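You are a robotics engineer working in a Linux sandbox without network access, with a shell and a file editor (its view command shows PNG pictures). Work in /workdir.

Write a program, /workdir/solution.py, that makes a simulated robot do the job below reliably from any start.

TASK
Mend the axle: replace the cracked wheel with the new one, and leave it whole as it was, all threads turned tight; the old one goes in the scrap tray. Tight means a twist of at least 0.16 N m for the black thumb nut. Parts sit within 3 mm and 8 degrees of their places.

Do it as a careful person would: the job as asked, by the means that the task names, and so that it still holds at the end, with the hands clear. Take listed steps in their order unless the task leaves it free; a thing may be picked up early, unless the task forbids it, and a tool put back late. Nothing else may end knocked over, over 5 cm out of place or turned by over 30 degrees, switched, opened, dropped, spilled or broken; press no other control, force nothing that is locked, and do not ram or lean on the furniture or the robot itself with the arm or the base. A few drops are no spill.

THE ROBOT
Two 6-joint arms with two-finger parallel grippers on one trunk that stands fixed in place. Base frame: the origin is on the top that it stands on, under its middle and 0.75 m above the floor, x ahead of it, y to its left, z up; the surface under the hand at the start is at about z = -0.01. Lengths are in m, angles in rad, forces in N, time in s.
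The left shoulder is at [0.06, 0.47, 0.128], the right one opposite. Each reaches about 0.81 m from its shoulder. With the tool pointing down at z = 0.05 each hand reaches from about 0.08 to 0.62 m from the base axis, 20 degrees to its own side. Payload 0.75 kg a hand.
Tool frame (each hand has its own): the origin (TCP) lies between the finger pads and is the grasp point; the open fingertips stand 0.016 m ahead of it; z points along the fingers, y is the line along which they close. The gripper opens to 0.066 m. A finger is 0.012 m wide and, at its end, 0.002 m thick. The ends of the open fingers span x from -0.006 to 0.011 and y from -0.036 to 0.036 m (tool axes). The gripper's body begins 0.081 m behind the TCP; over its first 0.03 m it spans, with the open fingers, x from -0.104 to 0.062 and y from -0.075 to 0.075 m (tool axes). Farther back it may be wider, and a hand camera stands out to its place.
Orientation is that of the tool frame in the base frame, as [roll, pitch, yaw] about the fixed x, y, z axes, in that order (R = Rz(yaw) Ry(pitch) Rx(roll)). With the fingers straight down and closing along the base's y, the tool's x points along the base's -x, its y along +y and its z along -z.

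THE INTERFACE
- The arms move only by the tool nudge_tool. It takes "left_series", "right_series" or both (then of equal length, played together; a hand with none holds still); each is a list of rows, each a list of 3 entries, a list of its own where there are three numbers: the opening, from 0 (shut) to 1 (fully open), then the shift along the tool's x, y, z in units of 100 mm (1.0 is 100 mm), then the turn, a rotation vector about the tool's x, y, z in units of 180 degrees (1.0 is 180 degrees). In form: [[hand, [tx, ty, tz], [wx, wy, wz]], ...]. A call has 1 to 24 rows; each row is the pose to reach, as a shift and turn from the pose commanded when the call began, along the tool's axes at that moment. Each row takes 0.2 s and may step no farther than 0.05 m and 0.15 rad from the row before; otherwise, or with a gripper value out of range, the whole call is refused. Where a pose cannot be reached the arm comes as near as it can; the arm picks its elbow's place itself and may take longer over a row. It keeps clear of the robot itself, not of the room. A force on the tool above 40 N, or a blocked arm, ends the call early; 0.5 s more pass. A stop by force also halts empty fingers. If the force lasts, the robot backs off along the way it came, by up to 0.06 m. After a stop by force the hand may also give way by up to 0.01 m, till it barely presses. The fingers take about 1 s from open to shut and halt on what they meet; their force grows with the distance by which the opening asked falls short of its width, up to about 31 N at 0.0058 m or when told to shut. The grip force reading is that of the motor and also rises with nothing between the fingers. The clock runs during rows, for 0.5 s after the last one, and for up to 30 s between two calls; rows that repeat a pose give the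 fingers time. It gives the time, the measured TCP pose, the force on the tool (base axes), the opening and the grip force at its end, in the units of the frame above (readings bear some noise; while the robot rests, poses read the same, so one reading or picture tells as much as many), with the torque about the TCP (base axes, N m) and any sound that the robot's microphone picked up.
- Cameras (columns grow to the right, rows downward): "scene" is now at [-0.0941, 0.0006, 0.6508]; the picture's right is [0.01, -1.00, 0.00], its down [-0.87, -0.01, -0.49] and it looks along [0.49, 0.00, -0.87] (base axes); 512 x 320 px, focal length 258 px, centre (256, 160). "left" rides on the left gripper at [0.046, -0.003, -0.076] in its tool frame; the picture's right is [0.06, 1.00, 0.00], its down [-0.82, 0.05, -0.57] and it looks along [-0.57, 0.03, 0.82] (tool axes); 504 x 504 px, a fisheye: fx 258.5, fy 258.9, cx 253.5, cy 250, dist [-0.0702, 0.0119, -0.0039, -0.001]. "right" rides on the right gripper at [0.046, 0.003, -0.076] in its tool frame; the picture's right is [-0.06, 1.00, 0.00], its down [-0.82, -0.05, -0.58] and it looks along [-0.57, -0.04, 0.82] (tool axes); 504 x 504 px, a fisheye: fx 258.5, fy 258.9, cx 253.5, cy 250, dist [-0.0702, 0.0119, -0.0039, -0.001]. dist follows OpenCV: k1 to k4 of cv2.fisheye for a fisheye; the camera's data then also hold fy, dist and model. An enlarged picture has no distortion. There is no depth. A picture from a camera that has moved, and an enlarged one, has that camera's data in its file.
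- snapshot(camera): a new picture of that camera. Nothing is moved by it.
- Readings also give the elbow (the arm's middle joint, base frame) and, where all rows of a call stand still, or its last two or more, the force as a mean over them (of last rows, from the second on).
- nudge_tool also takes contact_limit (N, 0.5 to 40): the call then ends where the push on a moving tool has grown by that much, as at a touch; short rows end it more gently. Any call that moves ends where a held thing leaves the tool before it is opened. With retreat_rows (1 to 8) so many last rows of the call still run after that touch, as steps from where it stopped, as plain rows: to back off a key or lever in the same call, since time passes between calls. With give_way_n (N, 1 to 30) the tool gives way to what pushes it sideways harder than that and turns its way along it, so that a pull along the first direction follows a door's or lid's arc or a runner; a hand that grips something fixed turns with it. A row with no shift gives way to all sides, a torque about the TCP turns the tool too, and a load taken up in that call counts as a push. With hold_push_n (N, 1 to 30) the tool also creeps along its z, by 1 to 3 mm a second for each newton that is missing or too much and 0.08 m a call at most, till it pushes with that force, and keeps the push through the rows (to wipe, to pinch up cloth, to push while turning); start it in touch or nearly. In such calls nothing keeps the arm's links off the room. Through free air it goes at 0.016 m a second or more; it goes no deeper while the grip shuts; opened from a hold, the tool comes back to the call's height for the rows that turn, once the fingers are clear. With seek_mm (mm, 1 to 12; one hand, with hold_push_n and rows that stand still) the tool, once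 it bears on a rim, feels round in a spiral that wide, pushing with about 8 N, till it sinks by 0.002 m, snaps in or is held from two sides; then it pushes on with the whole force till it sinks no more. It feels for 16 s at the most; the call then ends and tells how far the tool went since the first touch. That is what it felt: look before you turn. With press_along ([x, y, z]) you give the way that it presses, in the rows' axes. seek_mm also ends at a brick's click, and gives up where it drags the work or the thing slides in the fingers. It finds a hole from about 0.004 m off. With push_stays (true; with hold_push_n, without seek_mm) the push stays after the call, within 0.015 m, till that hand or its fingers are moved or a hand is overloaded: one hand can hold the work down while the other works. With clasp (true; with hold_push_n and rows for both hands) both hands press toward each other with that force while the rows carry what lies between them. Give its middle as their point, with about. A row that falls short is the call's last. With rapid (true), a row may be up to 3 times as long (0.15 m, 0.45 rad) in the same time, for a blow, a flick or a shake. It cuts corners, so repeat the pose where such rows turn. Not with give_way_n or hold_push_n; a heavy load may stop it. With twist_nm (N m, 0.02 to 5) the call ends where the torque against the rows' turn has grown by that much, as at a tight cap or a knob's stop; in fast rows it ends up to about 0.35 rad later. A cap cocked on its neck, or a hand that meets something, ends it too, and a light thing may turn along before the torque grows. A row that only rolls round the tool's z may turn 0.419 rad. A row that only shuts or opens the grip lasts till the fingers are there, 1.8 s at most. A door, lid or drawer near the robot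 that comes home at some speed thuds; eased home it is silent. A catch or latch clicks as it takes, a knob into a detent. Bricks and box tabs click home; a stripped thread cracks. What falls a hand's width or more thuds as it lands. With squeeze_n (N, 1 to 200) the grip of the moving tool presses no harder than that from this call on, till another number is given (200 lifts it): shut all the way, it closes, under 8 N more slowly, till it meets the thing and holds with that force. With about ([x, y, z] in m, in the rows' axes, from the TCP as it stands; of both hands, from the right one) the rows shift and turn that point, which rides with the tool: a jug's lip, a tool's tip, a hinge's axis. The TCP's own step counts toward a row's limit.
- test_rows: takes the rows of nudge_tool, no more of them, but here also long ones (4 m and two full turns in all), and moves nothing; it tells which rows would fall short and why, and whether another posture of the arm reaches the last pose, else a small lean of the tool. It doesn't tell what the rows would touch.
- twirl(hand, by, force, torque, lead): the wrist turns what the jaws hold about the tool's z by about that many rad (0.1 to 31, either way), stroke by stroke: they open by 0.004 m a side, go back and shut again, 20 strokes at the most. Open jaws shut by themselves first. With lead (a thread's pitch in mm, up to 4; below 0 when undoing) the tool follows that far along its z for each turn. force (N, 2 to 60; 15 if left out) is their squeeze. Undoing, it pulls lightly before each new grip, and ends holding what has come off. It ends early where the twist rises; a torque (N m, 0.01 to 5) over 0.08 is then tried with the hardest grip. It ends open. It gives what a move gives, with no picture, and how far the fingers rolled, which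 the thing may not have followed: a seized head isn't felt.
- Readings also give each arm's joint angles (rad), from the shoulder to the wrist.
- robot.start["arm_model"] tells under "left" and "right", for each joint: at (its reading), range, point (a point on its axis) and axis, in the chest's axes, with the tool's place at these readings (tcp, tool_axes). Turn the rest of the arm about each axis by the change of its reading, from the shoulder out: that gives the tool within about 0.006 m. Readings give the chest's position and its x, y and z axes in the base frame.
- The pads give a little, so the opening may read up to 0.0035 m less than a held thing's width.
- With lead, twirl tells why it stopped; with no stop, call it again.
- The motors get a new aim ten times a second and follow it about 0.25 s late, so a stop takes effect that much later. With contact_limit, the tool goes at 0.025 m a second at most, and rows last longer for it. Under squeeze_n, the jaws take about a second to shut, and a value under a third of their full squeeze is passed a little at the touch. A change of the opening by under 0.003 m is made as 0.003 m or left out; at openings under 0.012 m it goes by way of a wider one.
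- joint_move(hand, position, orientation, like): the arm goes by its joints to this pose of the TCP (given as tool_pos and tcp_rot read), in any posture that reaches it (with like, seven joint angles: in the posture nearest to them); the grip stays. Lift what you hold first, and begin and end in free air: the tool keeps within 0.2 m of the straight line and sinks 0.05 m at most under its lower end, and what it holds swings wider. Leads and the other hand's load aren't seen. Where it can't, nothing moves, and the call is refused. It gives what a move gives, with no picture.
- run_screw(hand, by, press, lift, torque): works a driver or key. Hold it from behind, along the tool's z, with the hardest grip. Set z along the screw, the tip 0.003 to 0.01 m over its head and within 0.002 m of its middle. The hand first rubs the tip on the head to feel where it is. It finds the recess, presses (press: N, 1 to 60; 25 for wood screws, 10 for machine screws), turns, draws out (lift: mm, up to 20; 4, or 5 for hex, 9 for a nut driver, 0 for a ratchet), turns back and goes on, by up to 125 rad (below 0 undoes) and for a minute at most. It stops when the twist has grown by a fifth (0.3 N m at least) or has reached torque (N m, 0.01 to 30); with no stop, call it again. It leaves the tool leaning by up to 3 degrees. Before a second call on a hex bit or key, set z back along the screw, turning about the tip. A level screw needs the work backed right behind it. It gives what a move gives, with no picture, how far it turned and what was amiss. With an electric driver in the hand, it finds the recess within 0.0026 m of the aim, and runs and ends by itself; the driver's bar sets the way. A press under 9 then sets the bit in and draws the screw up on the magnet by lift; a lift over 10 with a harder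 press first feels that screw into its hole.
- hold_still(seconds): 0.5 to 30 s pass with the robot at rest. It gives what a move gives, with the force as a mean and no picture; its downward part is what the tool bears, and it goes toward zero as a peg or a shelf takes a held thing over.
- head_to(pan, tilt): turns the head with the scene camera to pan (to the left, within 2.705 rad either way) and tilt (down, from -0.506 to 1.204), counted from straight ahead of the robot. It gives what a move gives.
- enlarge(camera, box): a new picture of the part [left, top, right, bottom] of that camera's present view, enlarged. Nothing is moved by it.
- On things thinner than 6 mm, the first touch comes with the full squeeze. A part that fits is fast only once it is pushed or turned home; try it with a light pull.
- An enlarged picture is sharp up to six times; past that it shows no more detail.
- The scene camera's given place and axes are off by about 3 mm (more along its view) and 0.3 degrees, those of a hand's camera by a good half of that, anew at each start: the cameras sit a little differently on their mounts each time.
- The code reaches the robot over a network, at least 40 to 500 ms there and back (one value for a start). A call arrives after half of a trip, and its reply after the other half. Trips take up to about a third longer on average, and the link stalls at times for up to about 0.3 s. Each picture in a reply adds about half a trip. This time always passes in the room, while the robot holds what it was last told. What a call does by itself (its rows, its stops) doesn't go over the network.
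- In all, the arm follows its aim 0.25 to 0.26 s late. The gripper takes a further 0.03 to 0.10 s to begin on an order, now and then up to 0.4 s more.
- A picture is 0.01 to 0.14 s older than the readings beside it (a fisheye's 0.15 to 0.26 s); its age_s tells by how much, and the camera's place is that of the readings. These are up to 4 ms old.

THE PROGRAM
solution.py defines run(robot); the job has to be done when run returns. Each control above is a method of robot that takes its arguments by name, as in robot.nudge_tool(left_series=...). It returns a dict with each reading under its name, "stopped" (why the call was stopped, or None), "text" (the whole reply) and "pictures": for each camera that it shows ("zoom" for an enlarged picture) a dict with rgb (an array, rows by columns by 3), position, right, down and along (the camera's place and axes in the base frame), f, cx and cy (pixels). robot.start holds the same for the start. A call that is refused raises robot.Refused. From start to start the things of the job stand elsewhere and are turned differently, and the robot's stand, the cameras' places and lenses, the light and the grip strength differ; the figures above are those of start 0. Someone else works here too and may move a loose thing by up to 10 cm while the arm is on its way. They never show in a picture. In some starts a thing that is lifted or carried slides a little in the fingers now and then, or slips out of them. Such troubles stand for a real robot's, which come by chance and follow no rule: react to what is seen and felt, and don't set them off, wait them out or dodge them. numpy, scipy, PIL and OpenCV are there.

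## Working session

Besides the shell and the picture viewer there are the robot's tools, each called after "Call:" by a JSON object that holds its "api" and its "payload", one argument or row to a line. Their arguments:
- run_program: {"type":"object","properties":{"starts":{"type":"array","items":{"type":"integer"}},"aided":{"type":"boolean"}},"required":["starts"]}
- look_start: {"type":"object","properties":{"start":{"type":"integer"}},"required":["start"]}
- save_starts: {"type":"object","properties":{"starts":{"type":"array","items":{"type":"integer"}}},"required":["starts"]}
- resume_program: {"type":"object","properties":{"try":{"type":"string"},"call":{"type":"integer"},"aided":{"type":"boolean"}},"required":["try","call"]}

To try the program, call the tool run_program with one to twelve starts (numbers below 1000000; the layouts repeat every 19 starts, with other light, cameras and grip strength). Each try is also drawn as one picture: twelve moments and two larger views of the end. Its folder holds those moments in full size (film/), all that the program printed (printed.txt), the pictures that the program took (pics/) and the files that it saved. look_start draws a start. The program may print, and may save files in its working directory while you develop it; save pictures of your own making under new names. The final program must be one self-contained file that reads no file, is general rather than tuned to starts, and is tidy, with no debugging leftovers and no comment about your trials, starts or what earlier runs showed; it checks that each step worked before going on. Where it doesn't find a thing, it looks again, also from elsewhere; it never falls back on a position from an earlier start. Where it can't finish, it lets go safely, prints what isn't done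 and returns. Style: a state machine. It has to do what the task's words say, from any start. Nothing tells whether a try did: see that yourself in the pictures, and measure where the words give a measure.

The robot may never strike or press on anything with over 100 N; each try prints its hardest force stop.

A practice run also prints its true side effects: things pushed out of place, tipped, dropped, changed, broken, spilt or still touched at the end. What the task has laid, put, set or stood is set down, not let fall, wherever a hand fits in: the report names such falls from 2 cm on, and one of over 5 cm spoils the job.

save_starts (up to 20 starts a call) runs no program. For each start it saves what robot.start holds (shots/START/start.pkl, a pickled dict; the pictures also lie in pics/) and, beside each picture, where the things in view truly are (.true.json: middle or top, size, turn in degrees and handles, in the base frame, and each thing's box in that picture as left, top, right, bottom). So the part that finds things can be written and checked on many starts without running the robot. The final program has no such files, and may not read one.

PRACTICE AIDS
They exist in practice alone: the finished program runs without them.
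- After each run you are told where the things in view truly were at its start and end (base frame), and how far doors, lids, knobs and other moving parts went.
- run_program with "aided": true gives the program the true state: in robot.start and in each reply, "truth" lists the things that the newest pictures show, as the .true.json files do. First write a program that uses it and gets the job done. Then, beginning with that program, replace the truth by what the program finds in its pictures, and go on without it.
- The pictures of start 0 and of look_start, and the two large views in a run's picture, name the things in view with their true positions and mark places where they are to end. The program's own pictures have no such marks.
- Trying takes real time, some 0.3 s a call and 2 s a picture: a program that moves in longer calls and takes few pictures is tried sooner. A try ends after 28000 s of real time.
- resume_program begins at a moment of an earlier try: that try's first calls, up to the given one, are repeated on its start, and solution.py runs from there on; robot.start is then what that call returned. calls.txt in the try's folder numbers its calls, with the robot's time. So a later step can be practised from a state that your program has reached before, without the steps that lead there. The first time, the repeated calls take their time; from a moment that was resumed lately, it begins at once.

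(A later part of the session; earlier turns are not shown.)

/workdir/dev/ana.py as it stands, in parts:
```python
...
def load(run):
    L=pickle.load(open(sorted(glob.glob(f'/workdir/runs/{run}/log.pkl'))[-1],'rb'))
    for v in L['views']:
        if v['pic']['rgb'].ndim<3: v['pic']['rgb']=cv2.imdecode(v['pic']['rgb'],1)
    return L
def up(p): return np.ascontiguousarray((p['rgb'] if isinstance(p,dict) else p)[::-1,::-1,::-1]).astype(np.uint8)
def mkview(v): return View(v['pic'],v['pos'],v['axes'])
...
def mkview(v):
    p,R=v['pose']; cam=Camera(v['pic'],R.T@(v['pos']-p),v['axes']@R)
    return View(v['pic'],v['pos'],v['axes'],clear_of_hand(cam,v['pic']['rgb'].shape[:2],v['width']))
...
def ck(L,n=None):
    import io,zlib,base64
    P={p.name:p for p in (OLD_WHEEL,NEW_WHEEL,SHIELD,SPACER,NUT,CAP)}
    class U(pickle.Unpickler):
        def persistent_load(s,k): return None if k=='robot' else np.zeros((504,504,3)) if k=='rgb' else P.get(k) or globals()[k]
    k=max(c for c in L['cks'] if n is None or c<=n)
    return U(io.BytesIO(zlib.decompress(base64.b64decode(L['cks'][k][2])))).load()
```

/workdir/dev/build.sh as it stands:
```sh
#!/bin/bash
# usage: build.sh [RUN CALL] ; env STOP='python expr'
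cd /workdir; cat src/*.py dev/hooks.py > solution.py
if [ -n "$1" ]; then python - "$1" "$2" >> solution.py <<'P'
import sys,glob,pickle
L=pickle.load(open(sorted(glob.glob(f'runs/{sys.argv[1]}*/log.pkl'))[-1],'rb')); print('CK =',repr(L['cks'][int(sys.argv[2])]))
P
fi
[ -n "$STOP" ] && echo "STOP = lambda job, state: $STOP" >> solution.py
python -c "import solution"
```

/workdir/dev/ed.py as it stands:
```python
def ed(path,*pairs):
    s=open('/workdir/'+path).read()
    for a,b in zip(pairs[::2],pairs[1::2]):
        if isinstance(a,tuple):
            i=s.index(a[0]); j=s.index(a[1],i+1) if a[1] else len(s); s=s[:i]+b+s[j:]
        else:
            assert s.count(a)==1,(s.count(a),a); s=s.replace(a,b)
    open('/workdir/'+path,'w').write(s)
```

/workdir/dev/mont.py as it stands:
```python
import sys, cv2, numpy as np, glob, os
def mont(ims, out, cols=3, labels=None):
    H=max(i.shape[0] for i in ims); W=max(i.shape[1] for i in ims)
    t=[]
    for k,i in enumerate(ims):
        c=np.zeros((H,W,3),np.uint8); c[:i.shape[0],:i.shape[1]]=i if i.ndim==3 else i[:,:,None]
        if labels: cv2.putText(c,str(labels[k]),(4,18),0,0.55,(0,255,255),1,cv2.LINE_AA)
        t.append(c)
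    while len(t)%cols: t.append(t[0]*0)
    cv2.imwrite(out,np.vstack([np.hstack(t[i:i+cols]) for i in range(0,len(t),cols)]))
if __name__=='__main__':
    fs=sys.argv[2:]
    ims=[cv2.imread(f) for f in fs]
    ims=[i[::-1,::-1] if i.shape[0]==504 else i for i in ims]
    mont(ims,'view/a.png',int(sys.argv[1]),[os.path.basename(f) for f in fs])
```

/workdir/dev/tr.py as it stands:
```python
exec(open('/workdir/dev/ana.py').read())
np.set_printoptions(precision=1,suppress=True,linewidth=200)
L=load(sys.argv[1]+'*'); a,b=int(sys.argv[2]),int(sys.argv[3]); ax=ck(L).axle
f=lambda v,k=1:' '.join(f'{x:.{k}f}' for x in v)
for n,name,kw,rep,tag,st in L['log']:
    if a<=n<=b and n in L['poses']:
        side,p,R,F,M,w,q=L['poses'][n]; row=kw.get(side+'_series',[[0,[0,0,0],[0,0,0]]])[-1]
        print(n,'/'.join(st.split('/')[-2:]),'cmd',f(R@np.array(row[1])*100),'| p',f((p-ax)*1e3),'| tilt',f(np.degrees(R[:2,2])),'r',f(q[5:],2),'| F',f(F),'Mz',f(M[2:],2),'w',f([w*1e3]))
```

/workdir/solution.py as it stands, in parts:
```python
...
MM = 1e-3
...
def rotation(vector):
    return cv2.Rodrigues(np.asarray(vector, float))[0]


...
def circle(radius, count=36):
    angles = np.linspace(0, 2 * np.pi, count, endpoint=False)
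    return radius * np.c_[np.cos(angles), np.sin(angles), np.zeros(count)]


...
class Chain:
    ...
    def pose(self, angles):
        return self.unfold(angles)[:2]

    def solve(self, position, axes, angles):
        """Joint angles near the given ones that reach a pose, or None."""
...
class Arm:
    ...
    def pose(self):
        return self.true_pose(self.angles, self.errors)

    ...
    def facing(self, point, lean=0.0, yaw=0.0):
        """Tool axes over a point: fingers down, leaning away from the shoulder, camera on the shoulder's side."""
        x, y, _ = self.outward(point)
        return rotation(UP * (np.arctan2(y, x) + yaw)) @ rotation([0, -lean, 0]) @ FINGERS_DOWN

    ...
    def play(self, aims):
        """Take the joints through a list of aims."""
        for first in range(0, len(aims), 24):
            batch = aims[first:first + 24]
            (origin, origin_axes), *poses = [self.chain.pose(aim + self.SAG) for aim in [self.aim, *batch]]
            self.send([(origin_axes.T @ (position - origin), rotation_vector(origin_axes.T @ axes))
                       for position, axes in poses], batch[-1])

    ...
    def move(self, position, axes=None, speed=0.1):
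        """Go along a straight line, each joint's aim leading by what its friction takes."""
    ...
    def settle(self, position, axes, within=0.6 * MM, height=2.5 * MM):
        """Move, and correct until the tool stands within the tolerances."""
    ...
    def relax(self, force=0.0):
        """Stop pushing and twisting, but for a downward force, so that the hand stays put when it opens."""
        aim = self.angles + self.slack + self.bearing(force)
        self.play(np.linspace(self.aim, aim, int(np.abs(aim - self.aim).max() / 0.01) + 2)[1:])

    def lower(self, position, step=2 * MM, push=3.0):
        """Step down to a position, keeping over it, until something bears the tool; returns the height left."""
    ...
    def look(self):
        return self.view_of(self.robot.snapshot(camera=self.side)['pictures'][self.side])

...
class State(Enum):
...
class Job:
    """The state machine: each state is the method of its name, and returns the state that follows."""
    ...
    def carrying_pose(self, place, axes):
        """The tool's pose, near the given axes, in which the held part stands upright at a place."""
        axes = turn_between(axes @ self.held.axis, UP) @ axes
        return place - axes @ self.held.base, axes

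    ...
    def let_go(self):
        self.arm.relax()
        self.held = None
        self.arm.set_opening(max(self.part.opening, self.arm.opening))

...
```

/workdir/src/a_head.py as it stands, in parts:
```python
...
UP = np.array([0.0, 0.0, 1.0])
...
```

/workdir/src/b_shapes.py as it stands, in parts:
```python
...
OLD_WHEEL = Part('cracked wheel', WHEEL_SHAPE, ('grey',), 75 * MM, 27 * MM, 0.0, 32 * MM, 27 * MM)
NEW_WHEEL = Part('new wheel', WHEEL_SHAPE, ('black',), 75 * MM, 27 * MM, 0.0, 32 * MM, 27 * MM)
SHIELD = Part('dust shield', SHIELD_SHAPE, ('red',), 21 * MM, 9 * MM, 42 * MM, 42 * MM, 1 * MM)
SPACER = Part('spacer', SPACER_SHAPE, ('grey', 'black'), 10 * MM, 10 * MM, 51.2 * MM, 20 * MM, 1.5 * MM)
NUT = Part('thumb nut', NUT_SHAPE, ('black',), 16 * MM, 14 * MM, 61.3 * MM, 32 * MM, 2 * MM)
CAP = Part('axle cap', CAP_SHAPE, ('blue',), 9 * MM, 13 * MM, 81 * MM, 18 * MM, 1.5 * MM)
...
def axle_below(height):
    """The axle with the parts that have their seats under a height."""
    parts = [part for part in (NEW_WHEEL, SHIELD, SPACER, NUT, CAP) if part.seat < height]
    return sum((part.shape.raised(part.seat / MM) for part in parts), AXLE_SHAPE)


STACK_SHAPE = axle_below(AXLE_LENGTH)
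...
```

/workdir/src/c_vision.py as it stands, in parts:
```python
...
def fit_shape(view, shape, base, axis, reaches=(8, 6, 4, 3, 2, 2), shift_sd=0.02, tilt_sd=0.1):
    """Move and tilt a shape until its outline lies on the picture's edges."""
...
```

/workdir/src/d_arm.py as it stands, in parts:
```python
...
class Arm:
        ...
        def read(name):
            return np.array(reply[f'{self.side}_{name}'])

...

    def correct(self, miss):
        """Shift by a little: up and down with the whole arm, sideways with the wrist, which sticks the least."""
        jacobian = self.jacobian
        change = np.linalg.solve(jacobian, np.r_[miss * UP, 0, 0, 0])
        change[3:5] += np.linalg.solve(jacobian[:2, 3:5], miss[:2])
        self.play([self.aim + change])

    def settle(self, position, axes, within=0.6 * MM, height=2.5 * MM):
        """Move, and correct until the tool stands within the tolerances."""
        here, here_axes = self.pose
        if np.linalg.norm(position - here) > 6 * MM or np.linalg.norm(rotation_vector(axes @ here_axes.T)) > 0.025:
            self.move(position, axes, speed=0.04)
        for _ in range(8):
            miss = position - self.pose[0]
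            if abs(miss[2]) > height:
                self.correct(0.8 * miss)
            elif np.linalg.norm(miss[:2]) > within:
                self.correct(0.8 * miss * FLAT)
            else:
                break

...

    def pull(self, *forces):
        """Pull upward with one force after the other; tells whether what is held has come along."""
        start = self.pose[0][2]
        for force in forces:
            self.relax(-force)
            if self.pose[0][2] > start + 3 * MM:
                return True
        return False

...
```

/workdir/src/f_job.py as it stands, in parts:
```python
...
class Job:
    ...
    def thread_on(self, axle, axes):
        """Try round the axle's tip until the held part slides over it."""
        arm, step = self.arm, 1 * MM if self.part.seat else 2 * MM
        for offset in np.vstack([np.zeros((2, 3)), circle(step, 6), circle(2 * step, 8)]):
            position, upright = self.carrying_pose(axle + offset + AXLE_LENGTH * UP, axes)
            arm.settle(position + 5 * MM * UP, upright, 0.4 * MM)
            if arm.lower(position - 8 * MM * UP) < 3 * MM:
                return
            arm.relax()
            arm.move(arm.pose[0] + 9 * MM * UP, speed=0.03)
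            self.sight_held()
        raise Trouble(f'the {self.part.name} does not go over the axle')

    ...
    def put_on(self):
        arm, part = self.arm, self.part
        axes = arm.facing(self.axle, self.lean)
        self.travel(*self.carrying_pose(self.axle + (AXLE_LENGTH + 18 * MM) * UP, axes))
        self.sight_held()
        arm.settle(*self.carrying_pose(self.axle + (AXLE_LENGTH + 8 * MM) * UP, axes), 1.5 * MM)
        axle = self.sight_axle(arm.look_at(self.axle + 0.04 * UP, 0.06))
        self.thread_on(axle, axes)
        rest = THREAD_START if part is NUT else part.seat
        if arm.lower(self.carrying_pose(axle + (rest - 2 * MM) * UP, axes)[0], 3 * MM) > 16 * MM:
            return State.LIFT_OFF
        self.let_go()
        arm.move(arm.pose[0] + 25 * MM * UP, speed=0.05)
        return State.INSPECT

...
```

View /workdir/view/a.png

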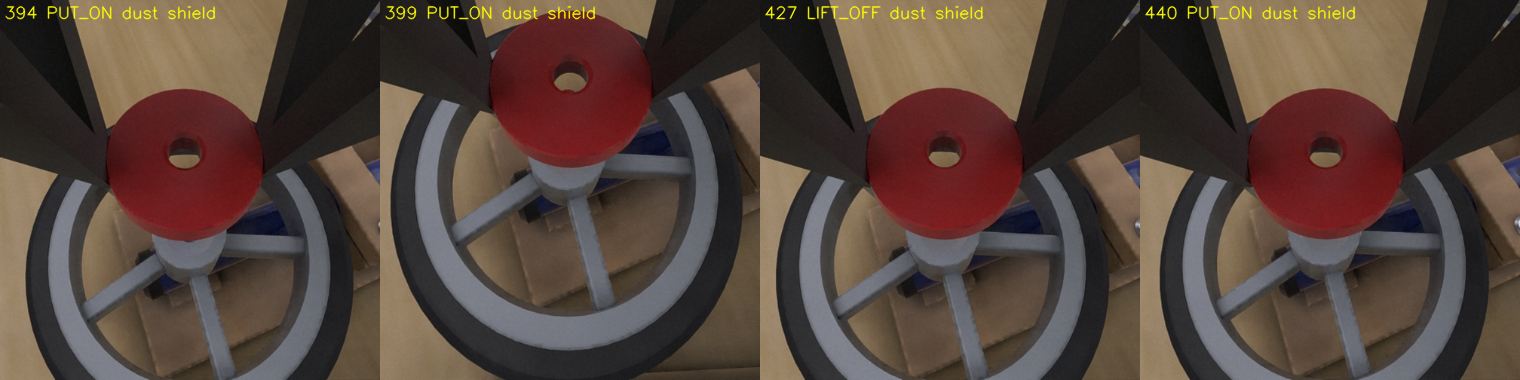

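```bash
cd /workdir && python dev/tr.py 023 217 230; python dev/tr.py 023 296 372 | cut -c1-110; cat > /tmp/a.py <<'E'
exec(open('dev/ana.py').read())
L=load('023*')
V={v['n']:v for v in L['views']}
mont([cv2.resize(up(V[n]['pic']),(760,760)) for n in (212,376)],'view/a.png',cols=2)
E
python /tmp/a.py
```

```text
217 settle/correct cmd 0.7 2.0 0.0 | p 1.7 3.3 77.3 | tilt -0.4 0.1 r 0.02 | F -0.7 -1.7 0.0 Mz 0.02 w 57.7
218 settle/move cmd -0.6 -3.4 -20.7 | p 2.4 4.2 62.1 | tilt -0.1 0.2 r 0.02 | F 1.2 0.2 2.7 Mz 0.06 w 57.7
219 lower/correct cmd -0.4 -0.6 -2.0 | p 2.0 3.7 59.7 | tilt -0.1 0.1 r 0.02 | F 0.4 2.0 2.9 Mz 0.05 w 57.7
220 grip_part/relax cmd 3.0 1.4 5.9 | p 1.8 3.7 59.7 | tilt -0.1 -0.0 r 0.02 | F 0.2 -0.3 0.0 Mz 0.01 w 57.7
221 grip/set_opening cmd 0.0 0.0 0.0 | p 1.6 3.7 59.7 | tilt -0.3 0.0 r 0.02 | F -0.7 -0.5 0.1 Mz 0.01 w 39.7
222 pull/relax cmd 1.5 4.6 18.4 | p 1.9 4.4 63.8 | tilt -0.1 0.3 r 0.02 | F -0.7 -3.0 -4.2 Mz 0.03 w 39.7
223 lift_off/correct cmd -0.2 -0.5 8.1 | p 2.0 4.5 72.4 | tilt -0.1 0.4 r 0.02 | F -0.4 -1.7 -4.1 Mz 0.03 w 39.7
224 lift_off/correct cmd -0.2 -0.6 8.0 | p 1.9 4.2 83.9 | tilt 0.1 0.8 r 0.02 | F 0.3 -1.1 -3.5 Mz 0.02 w 39.7
225 lift_off/correct cmd -0.2 -0.5 8.0 | p 1.9 4.2 91.8 | tilt 0.0 0.6 r 0.02 | F 0.6 -0.4 -3.6 Mz -0.03 w 39.7
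226 lift_off/correct cmd -0.1 -0.5 8.0 | p 1.8 4.5 100.1 | tilt -0.1 0.4 r 0.02 | F -0.7 -1.6 -3.6 Mz 0.02 w 39.7
227 lift_off/correct cmd -0.0 -0.6 8.0 | p 1.6 3.6 106.3 | tilt -0.1 0.3 r 0.02 | F 0.1 -0.7 -2.7 Mz 0.03 w 39.7
228 lift_off/correct cmd 0.0 -0.0 8.0 | p 1.2 2.4 114.1 | tilt -0.1 0.3 r 0.02 | F 0.7 -0.8 -4.0 Mz 0.00 w 39.7
229 lift_off/correct cmd 0.3 0.7 8.0 | p 1.7 3.3 124.1 | tilt 0.0 0.6 r 0.02 | F -1.5 -1.1 -3.7 Mz -0.03 w 39.7
296 travel/move cmd 3.5 5.7 91.6 | p -26.6 -183.6 124.6 | tilt 0.6 1.6 r 0.01 | F 0.7 -0.9 -4.8 Mz 0.05 w 65.7
297 travel/move cmd 57.0 -126.2 156.7 | p 66.8 -278.2 285.4 | tilt 0.2 0.0 r 0.03 | F -3.6 -2.4 -5.1 Mz 0.06 w
298 travel/move cmd 64.9 -147.7 -140.9 | p 96.4 168.6 124.0 | tilt 7.3 -8.4 r 0.09 | F 0.9 -0.6 1.8 Mz 0.04 w 
299 travel/move cmd -2.2 0.1 -92.6 | p 95.7 169.1 32.4 | tilt 7.5 -8.7 r 0.08 | F 0.9 -0.2 2.6 Mz 0.05 w 66.0
300 search/set_opening cmd 0.0 0.0 0.0 | p 95.7 169.1 32.4 | tilt 7.5 -8.7 r 0.08 | F 1.0 0.2 2.1 Mz 0.00 w 66
302 grip_part/set_opening cmd 0.0 0.0 0.0 | p 95.8 169.0 31.9 | tilt 7.5 -8.7 r 0.08 | F 1.2 -0.7 1.9 Mz 0.05 
303 settle/move cmd -1.5 -3.5 -27.9 | p 95.4 165.9 5.4 | tilt 7.6 -8.6 r 0.08 | F 1.1 0.6 1.9 Mz -0.05 w 48.0
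304 settle/move cmd -0.2 -0.3 -18.2 | p 95.5 163.3 -11.7 | tilt 7.7 -8.6 r 0.09 | F 0.7 -1.3 2.0 Mz -0.06 w 48
305 settle/correct cmd 1.0 0.6 0.0 | p 95.4 163.4 -12.6 | tilt 7.6 -8.5 r 0.09 | F 0.4 -0.5 1.6 Mz 0.03 w 48.0
306 settle/correct cmd 1.1 0.6 0.1 | p 96.2 164.1 -13.2 | tilt 8.0 -8.4 r 0.10 | F 1.5 -1.1 1.3 Mz -0.05 w 48.
307 lower/correct cmd 0.3 0.1 -2.0 | p 96.2 164.1 -14.6 | tilt 7.9 -8.3 r 0.10 | F -0.8 0.1 1.1 Mz -0.01 w 48.
308 lower/correct cmd 0.2 0.1 -2.0 | p 96.8 163.6 -16.0 | tilt 8.1 -8.5 r 0.10 | F 1.0 0.0 2.4 Mz 0.03 w 48.0
309 grip_part/relax cmd 1.1 -3.1 6.7 | p 97.3 164.1 -16.0 | tilt 8.2 -8.3 r 0.10 | F 0.1 0.1 0.1 Mz -0.04 w 48
310 grip/set_opening cmd 0.0 0.0 0.0 | p 97.2 163.2 -15.9 | tilt 8.2 -8.6 r 0.10 | F -0.5 -0.5 1.1 Mz 0.01 w 3
311 pick_up/move cmd 3.9 -3.4 57.2 | p 95.7 164.9 28.2 | tilt 7.4 -7.8 r 0.09 | F 1.1 0.9 -5.9 Mz -0.03 w 31.6
313 travel/move cmd 4.0 -1.1 120.7 | p 95.2 165.7 148.1 | tilt 7.0 -7.5 r 0.09 | F 1.6 -0.2 -4.7 Mz -0.04 w 31
314 travel/move cmd -161.7 -113.6 -7.5 | p -1.2 -3.4 151.3 | tilt 4.4 -9.9 r 0.09 | F -4.5 11.6 -6.2 Mz 0.05 w
316 settle/move cmd 4.1 4.1 -4.6 | p 1.4 -3.5 140.1 | tilt 4.0 -10.0 r 0.09 | F 5.0 -10.1 0.6 Mz 0.09 w 31.6
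317 settle/correct cmd -0.6 1.1 3.2 | p 0.8 -0.8 139.4 | tilt 3.9 -9.2 r 0.09 | F -0.4 2.7 -5.7 Mz 0.05 w 31.6
318 settle/correct cmd -0.3 -1.0 4.1 | p 0.5 -1.0 147.0 | tilt 3.9 -9.5 r 0.09 | F -3.0 5.1 -6.0 Mz 0.05 w 31.
319 settle/correct cmd -0.2 -0.9 -1.9 | p 1.5 -3.1 146.9 | tilt 4.1 -10.1 r 0.09 | F 2.6 -9.3 0.5 Mz 0.02 w 31
320 settle/correct cmd -0.8 0.9 -2.2 | p 1.1 -3.1 144.1 | tilt 3.9 -9.9 r 0.09 | F 4.0 -9.8 0.4 Mz 0.06 w 31.6
322 settle/correct cmd -0.5 0.9 -2.4 | p -0.0 -2.1 139.7 | tilt 3.6 -9.5 r 0.09 | F 4.3 -10.2 1.4 Mz 0.01 w 31
323 settle/correct cmd 0.3 -0.0 0.0 | p -0.0 -2.1 139.5 | tilt 3.6 -9.5 r 0.09 | F 2.8 -6.0 -0.7 Mz 0.04 w 31.
324 settle/correct cmd 0.3 -0.0 0.0 | p -0.0 -2.1 139.5 | tilt 3.6 -9.5 r 0.09 | F 3.5 -7.1 -1.0 Mz 0.05 w 31.
325 settle/correct cmd 0.3 -0.0 0.0 | p -0.0 -2.1 139.5 | tilt 3.6 -9.5 r 0.09 | F 2.7 -7.4 -0.8 Mz 0.06 w 31.
326 settle/correct cmd 0.3 -0.0 0.0 | p -0.0 -2.1 139.5 | tilt 3.6 -9.5 r 0.09 | F 3.3 -6.9 -1.1 Mz 0.04 w 31.
327 settle/correct cmd 0.3 -0.0 0.0 | p -0.1 -1.8 139.5 | tilt 3.6 -9.4 r 0.09 | F 0.2 -0.3 -3.3 Mz 0.04 w 31.
328 settle/correct cmd 0.4 -0.3 0.1 | p 1.0 -1.0 139.5 | tilt 3.9 -9.3 r 0.09 | F -0.4 0.0 -3.0 Mz -0.03 w 31.
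329 settle/correct cmd -0.5 -0.8 0.1 | p 1.5 -2.4 139.7 | tilt 4.1 -9.6 r 0.09 | F 3.1 -4.8 -1.3 Mz 0.03 w 31.
330 lower/correct cmd -0.8 0.3 -2.1 | p 0.7 -3.2 139.5 | tilt 3.9 -9.8 r 0.09 | F 3.1 -9.2 0.0 Mz 0.05 w 31.6
331 lower/press cmd -0.2 0.5 -2.5 | p 0.3 -2.3 134.8 | tilt 3.7 -9.5 r 0.09 | F 3.3 -12.5 -0.1 Mz -0.01 w 31.6
332 lower/correct cmd 0.1 0.1 -2.0 | p 0.4 -2.3 133.3 | tilt 3.7 -9.4 r 0.09 | F 2.8 -9.2 -1.7 Mz 0.07 w 31.6
333 lower/correct cmd -0.0 0.2 -2.0 | p 0.1 -1.9 130.0 | tilt 3.6 -9.3 r 0.09 | F 5.1 -12.4 -0.1 Mz 0.05 w 31.
334 lower/correct cmd 0.2 -0.1 -1.6 | p 0.2 -2.2 128.4 | tilt 3.6 -9.2 r 0.09 | F 3.7 -12.6 0.2 Mz 0.05 w 31.6
335 lower/correct cmd 0.1 0.0 -3.0 | p 0.1 -2.0 125.7 | tilt 3.6 -9.3 r 0.09 | F 5.1 -11.8 -0.5 Mz 0.05 w 31.6
336 lower/correct cmd 0.1 -0.0 -3.0 | p 0.1 -2.2 122.3 | tilt 3.5 -9.2 r 0.09 | F 5.2 -12.0 -0.2 Mz 0.02 w 31.
337 lower/correct cmd 0.1 0.0 -3.0 | p 0.1 -2.5 119.3 | tilt 3.6 -9.3 r 0.09 | F 4.2 -12.8 -0.4 Mz -0.03 w 31.
338 lower/correct cmd 0.1 0.2 -3.0 | p 0.1 -2.7 117.7 | tilt 3.6 -9.4 r 0.09 | F 3.7 -10.9 0.2 Mz 0.04 w 31.6
339 lower/correct cmd 0.1 0.4 -3.0 | p 0.1 -2.3 113.6 | tilt 3.5 -9.3 r 0.09 | F 3.7 -11.9 0.2 Mz 0.03 w 31.6
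340 lower/correct cmd 0.1 0.1 -3.0 | p 1.0 -1.9 110.9 | tilt 3.8 -9.2 r 0.09 | F 4.0 -11.2 -0.3 Mz 0.04 w 31.6
341 lower/correct cmd -0.5 -0.1 -3.0 | p 1.0 -2.1 110.3 | tilt 3.9 -9.3 r 0.09 | F 2.6 -9.7 -0.1 Mz 0.04 w 31.
342 lower/correct cmd -0.5 0.0 -3.0 | p 0.9 -1.8 106.5 | tilt 3.8 -9.2 r 0.09 | F 2.8 -10.9 -0.7 Mz 0.03 w 31.
343 lower/correct cmd -0.4 -0.2 -3.0 | p 0.4 -1.8 104.1 | tilt 3.8 -9.4 r 0.09 | F 4.3 -10.0 -0.1 Mz 0.02 w 31
344 lower/correct cmd -0.1 -0.2 -3.0 | p 0.2 -2.1 102.4 | tilt 3.6 -9.5 r 0.09 | F 3.8 -10.6 -0.9 Mz 0.05 w 31
345 lower/correct cmd 0.1 -0.0 -3.0 | p 0.0 -2.1 99.7 | tilt 3.6 -9.5 r 0.09 | F 3.5 -10.1 0.6 Mz 0.03 w 31.6
346 lower/correct cmd 0.2 -0.0 -3.0 | p 0.3 -2.3 96.9 | tilt 3.6 -9.6 r 0.09 | F 3.9 -9.0 -0.5 Mz 0.01 w 31.6
347 lower/correct cmd -0.0 0.2 -3.0 | p 0.1 -2.5 93.8 | tilt 3.7 -9.7 r 0.09 | F 3.0 -8.4 -0.9 Mz 0.03 w 31.6
348 lower/correct cmd 0.1 0.3 -3.0 | p 0.1 -2.4 91.8 | tilt 3.7 -9.7 r 0.09 | F 2.3 -8.7 -1.5 Mz 0.06 w 31.6
349 lower/correct cmd 0.1 0.2 -3.0 | p 0.6 -2.2 90.9 | tilt 3.8 -9.6 r 0.09 | F 2.5 -7.7 -0.8 Mz 0.04 w 31.6
350 lower/correct cmd -0.2 0.1 -3.0 | p 0.4 -2.2 87.7 | tilt 3.8 -9.7 r 0.09 | F 3.3 -6.6 -0.7 Mz 0.04 w 31.6
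351 lower/correct cmd -0.1 0.1 -3.0 | p 0.4 -2.0 85.1 | tilt 3.8 -9.7 r 0.09 | F 2.6 -7.1 0.0 Mz 0.01 w 31.6
352 lower/correct cmd -0.1 -0.0 -3.0 | p 0.3 -2.0 81.0 | tilt 3.8 -9.7 r 0.09 | F 2.6 -7.0 -0.4 Mz -0.02 w 31.
353 lower/correct cmd -0.0 -0.1 -3.0 | p 0.1 -1.9 78.4 | tilt 3.9 -9.8 r 0.09 | F 2.3 -7.2 -1.1 Mz 0.03 w 31.6
354 lower/correct cmd 0.1 -0.1 -3.0 | p 0.4 -2.1 76.4 | tilt 3.9 -10.0 r 0.09 | F 1.8 -5.2 -1.5 Mz -0.01 w 31.
355 lower/correct cmd -0.1 0.0 -3.0 | p 0.3 -1.9 72.7 | tilt 4.0 -9.9 r 0.09 | F 2.1 -7.7 -0.3 Mz -0.03 w 31.6
356 lower/correct cmd -0.0 -0.1 -3.0 | p 0.1 -1.7 70.1 | tilt 4.0 -10.0 r 0.09 | F 2.1 -6.8 0.0 Mz -0.01 w 31.
357 lower/correct cmd 0.1 -0.3 -2.9 | p 0.1 -1.8 67.2 | tilt 4.0 -10.1 r 0.09 | F 2.3 -7.4 -1.1 Mz 0.06 w 31.6
358 lower/correct cmd 0.1 -0.2 -2.9 | p 0.2 -2.1 66.4 | tilt 4.1 -10.2 r 0.09 | F 0.8 -4.9 -0.5 Mz 0.02 w 31.6
359 lower/correct cmd 0.0 0.0 -3.0 | p 0.1 -1.9 61.8 | tilt 4.1 -10.3 r 0.09 | F 1.4 -6.8 0.2 Mz -0.01 w 31.6
360 lower/correct cmd 0.1 -0.1 -3.0 | p 0.3 -2.2 61.3 | tilt 4.2 -10.3 r 0.09 | F 1.4 -4.0 -0.6 Mz -0.02 w 31.
361 lower/correct cmd -0.0 0.1 -3.0 | p 0.1 -2.3 60.2 | tilt 4.2 -10.4 r 0.09 | F -0.1 -1.7 0.0 Mz 0.05 w 31.6
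362 lower/correct cmd 0.1 0.2 -3.0 | p 0.2 -2.1 58.5 | tilt 4.3 -10.5 r 0.09 | F -1.0 -1.1 0.8 Mz 0.06 w 31.6
363 lower/correct cmd 0.0 0.0 -3.0 | p 0.1 -2.3 56.2 | tilt 4.4 -10.7 r 0.09 | F -0.8 -2.1 0.8 Mz 0.03 w 31.6
364 lower/correct cmd 0.2 0.2 -3.0 | p -0.1 -1.9 52.6 | tilt 4.5 -10.6 r 0.09 | F 0.6 -4.8 0.1 Mz 0.01 w 31.6
365 lower/correct cmd 0.2 -0.2 -2.9 | p 0.1 -2.3 51.4 | tilt 4.6 -10.8 r 0.09 | F -0.3 -1.7 0.3 Mz 0.03 w 31.6
366 lower/correct cmd 0.1 0.1 -3.0 | p -0.1 -1.8 48.2 | tilt 4.7 -10.9 r 0.09 | F -0.2 -1.6 1.3 Mz 0.05 w 31.6
367 lower/correct cmd 0.2 -0.2 -2.9 | p -0.0 -2.3 46.9 | tilt 4.6 -11.0 r 0.09 | F -2.0 0.5 0.5 Mz 0.00 w 31.6
368 lower/correct cmd 0.2 0.1 -3.0 | p -0.0 -2.4 46.1 | tilt 4.6 -11.1 r 0.09 | F -0.8 -1.5 8.4 Mz 0.05 w 31.6
369 lower/correct cmd 0.2 0.2 -3.0 | p -0.0 -2.4 46.1 | tilt 4.6 -11.1 r 0.09 | F -2.6 2.8 9.7 Mz 0.08 w 31.6
370 let_go/relax cmd -4.0 -2.0 14.4 | p 0.1 -2.4 46.2 | tilt 4.6 -11.1 r 0.08 | F 0.4 -0.5 0.2 Mz 0.04 w 31.6
371 let_go/set_opening cmd 0.0 0.0 0.0 | p -0.4 -2.3 46.2 | tilt 4.4 -11.1 r 0.08 | F -1.2 -0.8 -2.1 Mz 0.04 w
372 put_on/move cmd 0.7 -1.8 32.6 | p 0.5 -3.7 70.2 | tilt 4.3 -10.8 r 0.08 | F -0.7 -0.9 -3.3 Mz 0.01 w 47.4
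```

View /workdir/view/a.png

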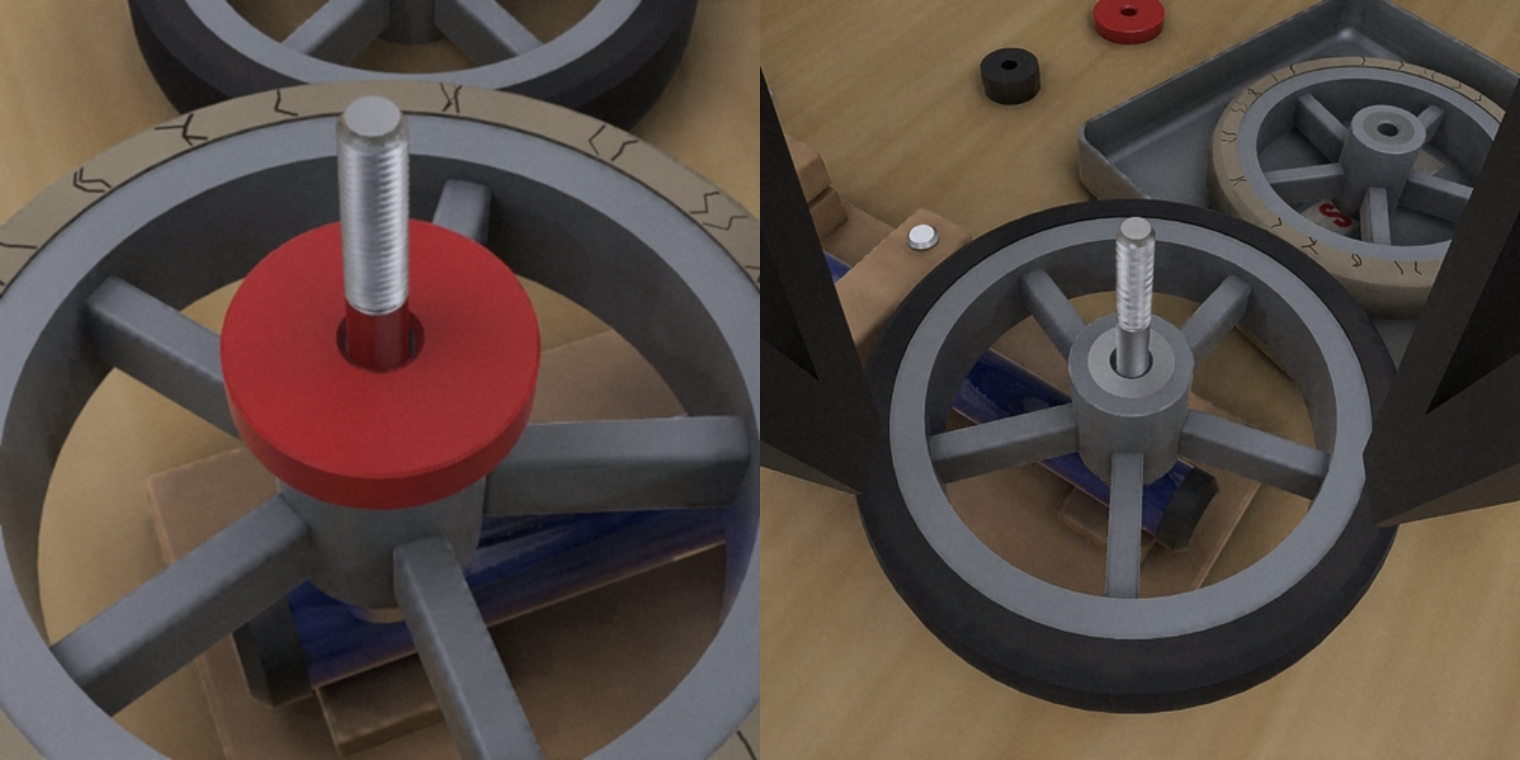

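```bash
cd /workdir && cat > /tmp/a.py <<'E'
exec(open('dev/ana.py').read())
P={p.name:p for p in (OLD_WHEEL,NEW_WHEEL,SHIELD,SPACER,NUT,CAP)}
L=load('023*'); job=ck(L)
for v in L['views']:
    st=v['stack'] or ''
    if 'PUT_ON' in v['tag'] or 'INSPECT' in v['tag'] or 'CALIB' in v['tag'] or 'LIFT' in v['tag']:
        if v['n']>480: break
        part=P[v['tag'].split(' ',1)[1]]
        view=mkview(v); p,R=v['pose']
        sh=STACK_SHAPE if 'CALIB' in v['tag'] else axle_below(part.seat+1e-4*('INSPECT' in v['tag']))
        f=fit_shape(view,sh,job.axle,UP,(12,8,5,3,2,2,2),0.01,1e-4); g=fit_shape(view,sh,job.axle,UP,(12,8,5,3,2,2,2),0.01,0.05)
        print(v['n'],v['side'][0],v['tag'][:16],np.round((p-job.axle)*1e3),(f.base-job.axle)*1e3,round(f.quality,2),'|',(g.base+0.042*(g.axis-UP)-job.axle)*1e3,np.degrees(g.axis[:2]),round(g.quality,2))
E
python /tmp/a.py
```

```text
7 l CALIBRATE axle c [ -7.  53. 155.] [-0.29  0.51  0.75] 0.17 | [-0.29 -0.59  0.02] [-0.22  0.52] 0.18
9 l CALIBRATE axle c [-19.  56. 135.] [4.62 0.98 1.58] 0.78 | [4.77 1.16 1.64] [0.37 0.23] 0.82
12 l CALIBRATE axle c [-10.  53. 129.] [ 2.04 -0.71 -1.79] 0.24 | [ 1.2  -0.13 -1.12] [-1.63  2.21] 0.26
14 l CALIBRATE axle c [-38. 112. 126.] [-0.44  1.16  1.25] 0.14 | [-1.22  1.99  2.55] [ 0.28 -0.64] 0.18
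17 l CALIBRATE axle c [-43. 114.  92.] [-0.78  0.93  0.4 ] 0.6 | [-1.1   1.8   1.35] [ 0.38 -0.36] 0.65
20 l CALIBRATE axle c [-16.  39. 136.] [-0.3   2.47  2.44] 0.69 | [-0.36  2.43  2.5 ] [-0.05 -0.13] 0.71
22 l CALIBRATE axle c [  1.   1. 131.] [1.24 2.06 1.01] 0.77 | [1.25 2.03 0.85] [ 0.14 -0.38] 0.77
25 r CALIBRATE axle c [-22. -54. 158.] [0.88 0.15 1.26] 0.19 | [0.75 0.28 1.5 ] [ 0.02 -0.62] 0.2
27 r CALIBRATE axle c [-30. -57. 136.] [ 0.82 -2.25  2.71] 0.2 | [ 0.77 -2.1   2.94] [-0.51 -0.81] 0.21
30 r CALIBRATE axle c [-21. -52. 133.] [4.15 1.34 0.87] 0.7 | [4.13 1.02 0.84] [ 0.04 -0.42] 0.76
32 r CALIBRATE axle c [ -46. -107.  130.] [-1.2  -2.15  1.97] 0.13 | [-1.14 -1.86  1.22] [0.52 0.81] 0.14
35 r CALIBRATE axle c [ -48. -112.   91.] [-0.74  0.67 -0.42] 0.59 | [-0.79  0.32 -0.16] [-0.17  0.13] 0.62
38 r CALIBRATE axle c [-15. -37. 132.] [-0.52  0.14  0.75] 0.67 | [-0.44  0.12  0.77] [ 0.12 -0.02] 0.69
40 r CALIBRATE axle c [  1.   1. 133.] [ 0.16  0.06 -0.22] 0.74 | [ 0.2   0.06 -0.27] [ 0.16 -0.  ] 0.74
57 r INSPECT axle cap [-25. -55. 121.] [-0.17 -1.48  2.53] 0.6 | [-0.2  -1.5   2.55] [0.11 0.09] 0.62
74 r LIFT_OFF axle ca [  2.   4. 121.] [-0.63 -1.51  3.18] 0.44 | [-0.74 -1.81  4.27] [0.33 0.61] 0.43
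93 r INSPECT thumb nu [-25. -55. 124.] [ 0.3  -0.07  0.24] 0.59 | [ 0.14 -0.35 -0.08] [-0.27 -0.68] 0.57
159 r LIFT_OFF thumb n [ -0.  -0. 120.] [ 0.05 -0.92  1.6 ] 0.5 | [ 0.07 -0.92  1.6 ] [0.08 0.04] 0.49
178 r INSPECT spacer [-25. -57. 126.] [-0.59 -1.45  2.04] 0.58 | [ 0.06 -0.13 -0.1 ] [-0.32 -0.59] 0.61
195 r LIFT_OFF spacer [  1.   3. 126.] [-0.3  -1.14  2.63] 0.45 | [-0.27 -1.09  1.69] [-0.54 -0.8 ] 0.47
212 r INSPECT dust shi [-23. -56. 123.] [-0.54 -2.19  2.78] 0.58 | [ 0.03 -0.46  0.08] [-0.38 -0.69] 0.62
230 r LIFT_OFF dust sh [  2.   3. 124.] [0.27 0.01 2.66] 0.53 | [ 0.17 -0.19  2.59] [-0.17 -0.34] 0.54
247 r INSPECT cracked  [-23. -55. 124.] [0.4  0.06 0.59] 0.79 | [0.39 0.08 0.26] [-0.2  -0.31] 0.83
269 r LIFT_OFF cracked [  2.   2. 147.] [-0.17 -1.95 10.44] 0.32 | [0.77 0.31 1.35] [0.7  1.43] 0.32
315 l PUT_ON new wheel [ -1.  -3. 151.] [-1.33  2.06  9.5 ] 0.25 | [-0.68  1.12  4.22] [ 0.4 -2. ] 0.25
321 l PUT_ON new wheel [  1.  -3. 144.] [-0.42  2.37  6.66] 0.21 | [-1.12  1.71  5.74] [-1.02 -0.72] 0.22
376 l INSPECT new whee [-23.  56. 127.] [-0.14  0.49  0.55] 0.81 | [-0.18  0.22 -0.12] [-0.41  0.4 ] 0.83
394 r PUT_ON dust shie [  0.   5. 123.] [ 0.26 -0.64  1.02] 0.47 | [ 0.27 -0.82  0.91] [ 0.02 -0.3 ] 0.43
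399 r PUT_ON dust shie [  2.   3. 115.] [ 0.26 -0.57  1.13] 0.38 | [ 0.24 -0.72  1.11] [-0.06 -0.31] 0.4
427 r LIFT_OFF dust sh [  1.   3. 121.] [ 0.45 -0.65  1.84] 0.45 | [ 0.38 -0.85  1.74] [-0.15 -0.36] 0.43
429 r PUT_ON dust shie [  1.   3. 127.] [ 0.14 -0.68  0.84] 0.47 | [ 0.14 -0.83  0.76] [-0.01 -0.26] 0.46
431 r PUT_ON dust shie [  2.   5. 114.] [ 0.18 -0.41  1.03] 0.42 | [ 0.14 -0.56  0.97] [-0.11 -0.32] 0.42
440 r PUT_ON dust shie [  2.   3. 121.] [ 0.34 -0.54  1.04] 0.45 | [ 0.33 -0.73  0.94] [-0.03 -0.37] 0.43
471 r LIFT_OFF dust sh [  1.   4. 119.] [ 0.27 -0.42  1.7 ] 0.44 | [ 0.24 -0.61  1.63] [-0.07 -0.35] 0.42
473 r PUT_ON dust shie [  1.   3. 124.] [ 0.47 -0.78  1.05] 0.46 | [ 0.43 -0.9   0.97] [-0.07 -0.22] 0.45
475 r PUT_ON dust shie [  2.   4. 117.] [ 0.38 -0.62  1.1 ] 0.42 | [ 0.34 -0.76  1.04] [-0.09 -0.3 ] 0.42
```

```bash
cd /workdir && sed -i 's|^python -c "import solution"|[ -n "$EXP" ] \&\& cat $EXP >> solution.py\npython -c "import solution"|' dev/build.sh && cat > /tmp/x.py <<'E'
def show(job, t):
    a = job.arm; p, R = a.pose
    print(job.robot.n, t, 'base', (p + R @ job.held.base - job.axle) * 1e3 if job.held else '', 'F', a.force)
def wiggle(arm, reach, angles):
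    J = arm.jacobian; aims = []
    x = arm.pose[1][:, 0]
    for a in angles:
        d = rotation(UP * a) @ x
        for s in (0.5, 1, 0.5, 0, -0.5, -1, -0.5, 0):
            ch = np.zeros(6); ch[3:5] = np.linalg.solve(J[:2, 3:5], (d * s * reach)[:2]); aims.append(arm.aim + ch)
    arm.play(aims)
def exp(job):
    a = job.arm; axes = a.facing(job.axle)
    for k in range(6):
        show(job, 'start')
        for reach in (2, 4, 6):
            z = a.pose[0][2]
            a.relax(6); wiggle(a, reach * MM, (0, 1.05, 2.1)); show(job, f'wiggle {reach}')
            if a.pose[0][2] < z - 1 * MM: break
        a.lower(job.carrying_pose(job.axle + 54 * MM * UP, axes)[0]); show(job, 'lowered')
        a.relax(); 
        off = circle(1.2 * MM, 6)[k]
        a.settle(*job.carrying_pose(job.axle + off + 72 * MM * UP, axes))
        a.lower(job.carrying_pose(job.axle + off + 54 * MM * UP, axes)[0])
    show(job, 'end'); job.let_go(); a.move(a.pose[0] + 25 * MM * UP, speed=0.05); a.look()
    return State.DONE
Job.lift_off = exp
E
EXP=/tmp/x.py dev/build.sh 023 419
```

```text
(no output)
```

Call:
{"api": "resume_program", "payload": {
  "try": "023_start0",
  "call": 419,
  "aided": true
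}}

```text
start 0: the program ran to its end; ended at 728 s after 130 calls; force stops 0; side effects: none; picture: runs/024_start0/film.png
truly, at the start (base frame, m): new wheel middle [0.363, 0.14, 0.011], turned 133.0 degrees; red dust shield middle [0.267, -0.027, 0.097], turned -98.0 degrees; black thumb nut middle [0.267, -0.027, 0.119], turned -98.0 degrees; blue axle cap middle [0.267, -0.027, 0.139], turned -98.0 degrees; cracked wheel middle [0.267, -0.027, 0.071], turned -98.0 degrees; scrap tray top [0.233, -0.217, -0.006], turned -116.0 degrees; scrap tray middle [0.233, -0.217, 0.006], turned -116.0 degrees; wheel leaflet middle [0.631, 0.058, 0.123], turned -89.0 degrees
truly, at the end (base frame, m): new wheel middle [0.267, -0.027, 0.071], turned 113.0 degrees; red dust shield middle [0.267, -0.026, 0.097], turned -103.0 degrees; steel spacer middle [0.037, -0.165, -0.005], turned -125.0 degrees; black thumb nut middle [0.43, -0.221, -0.003], turned 19.0 degrees; blue axle cap middle [0.09, -0.109, -0.002], turned 146.0 degrees; cracked wheel middle [0.233, -0.217, 0.015], turned -108.0 degrees; scrap tray top [0.233, -0.217, -0.006], turned -116.0 degrees; scrap tray middle [0.233, -0.217, 0.006], turned -116.0 degrees; wheel leaflet middle [0.631, 0.058, 0.123], turned -89.0 degrees
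[419] t=588 LIFT_OFF dust shield
419 start base [ 0.1 -0.7 63.1] F [0.8 3.7 6.1]
421 wiggle 2 base [-1.3 -0.7 59.5] F [ 0.4 -0.8  1.4]
    [423] lower left -0.8 [1.  4.4 1. ]
423 lowered base [ 0.1 -1.  53.3] F [1.  4.4 1. ]
    [435] lower left 17.5 [-4.5 -4.2  5. ]
435 start base [ 0.2 -0.7 71.5] F [-4.5 -4.2  5. ]
437 wiggle 2 base [-1.3 -1.6 65.4] F [0.1 0.2 0.5]
    [443] lower left 9.3 [-0.9  0.7  7.8]
443 lowered base [ 0.1 -0.6 63.4] F [-0.9  0.7  7.8]
    [457] lower left 19.9 [-3.6 -8.7  5.4]
457 start base [ 0.  -0.4 73.9] F [-3.6 -8.7  5.4]
459 wiggle 2 base [-1.  -0.2 71.8] F [0.4 1.8 1.5]
    [464] lower left 9.3 [0.  2.9 8.4]
464 lowered base [ 0.  -0.3 63.3] F [0.  2.9 8.4]
    [475] lower left 18.2 [-2.2 -8.6  6.7]
475 start base [-0.5 -0.2 72.2] F [-2.2 -8.6  6.7]
477 wiggle 2 base [-1.2 -0.6 69.8] F [0.1 1.6 1. ]
    [483] lower left 9.2 [ 0.9 -0.7  6.6]
483 lowered base [-0.2 -0.2 63.2] F [ 0.9 -0.7  6.6]
    [499] lower left 9.5 [ 2.4  0.1 10.3]
499 start base [-0.5  0.  63.4] F [ 2.4  0.1 10.3]
501 wiggle 2 base [-1.  -1.1 61.4] F [-1.  -1.7 -0.9]
    [506] lower left -0.1 [-0.1  0.6  3.1]
506 lowered base [-0.3 -0.2 53.8] F [-0.1  0.6  3.1]
    [523] lower left 0.8 [0.8 0.9 2.5]
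523 start base [-1.2 -0.3 54.7] F [0.8 0.9 2.5]
525 wiggle 2 base [-1.4 -1.1 52.7] F [-2.6 -5.5 -1.5]
    [525] lower left -1.3 [-2.6 -5.5 -1.5]
525 lowered base [-1.4 -1.1 52.7] F [-2.6 -5.5 -1.5]
    [545] lower left 9.2 [-0.8  1.7  5. ]
545 end base [ 0.  -1.4 63.2] F [-0.8  1.7  5. ]
END 549 728.2 steps left 4
```

```bash
cd /workdir && cat > /tmp/e.py <<'E'
exec(open('dev/ed.py').read())
ed('src/d_arm.py',
("    def correct(self, miss):","    def settle("),
'''    def shifting(self, shift):
        """The change of aim for a small shift: up and down with the arm, sideways with the wrist, which sticks least."""
        jacobian = self.jacobian
        change = np.linalg.solve(jacobian, np.r_[shift * UP, 0, 0, 0])
        change[3:5] += np.linalg.solve(jacobian[:2, 3:5], shift[:2])
        return change

    def correct(self, miss):
        self.play([self.aim + self.shifting(miss)])

''',
"    def pull(self",
'''    def wiggle(self, reach):
        """Rub to and fro under a light push; tells whether the tool sinks."""
        start = self.pose[0][2]
        self.relax(6)
        self.play([self.aim + self.shifting(way * share) for way in circle(reach, 3)
                   for share in (0.5, 1, 0.5, 0, -0.5, -1, -0.5, 0)])
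        return self.pose[0][2] < start - 1 * MM

    def work_down(self, position, within):
        """Lower what is held, wiggling it where it catches; tells whether it gets near enough to a position."""
        for _ in range(6):
            if self.lower(position, 2.5 * MM) < within:
                return True
            if not (self.wiggle(2 * MM) or self.wiggle(4 * MM)):
                break
        return False

    def pull(self''')
ed('src/f_job.py',
"""        arm, step = self.arm, 1 * MM if self.part.seat else 2 * MM
        for offset in np.vstack([np.zeros((2, 3)), circle(step, 6), circle(2 * step, 8)]):""",
"""        arm, step = self.arm, 1.5 * MM if self.part.seat else 2.5 * MM
        for offset in np.vstack([np.zeros(3), circle(step, 6), circle(2 * step, 8)]):""",
"upright, 0.4 * MM)","upright)",
"if arm.lower(position - 8 * MM * UP) < 3 * MM:","if arm.work_down(position - 8 * MM * UP, 2 * MM):",
"""        if arm.lower(self.carrying_pose(axle + (rest - 2 * MM) * UP, axes)[0], 3 * MM) > 16 * MM:
            return State.LIFT_OFF
""","""        arm.work_down(self.carrying_pose(axle + (rest - 2 * MM) * UP, axes)[0], 8 * MM)
""")
E
python /tmp/e.py; STOP='job.effort>8' dev/build.sh 023 391
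```

```text
(no output)
```

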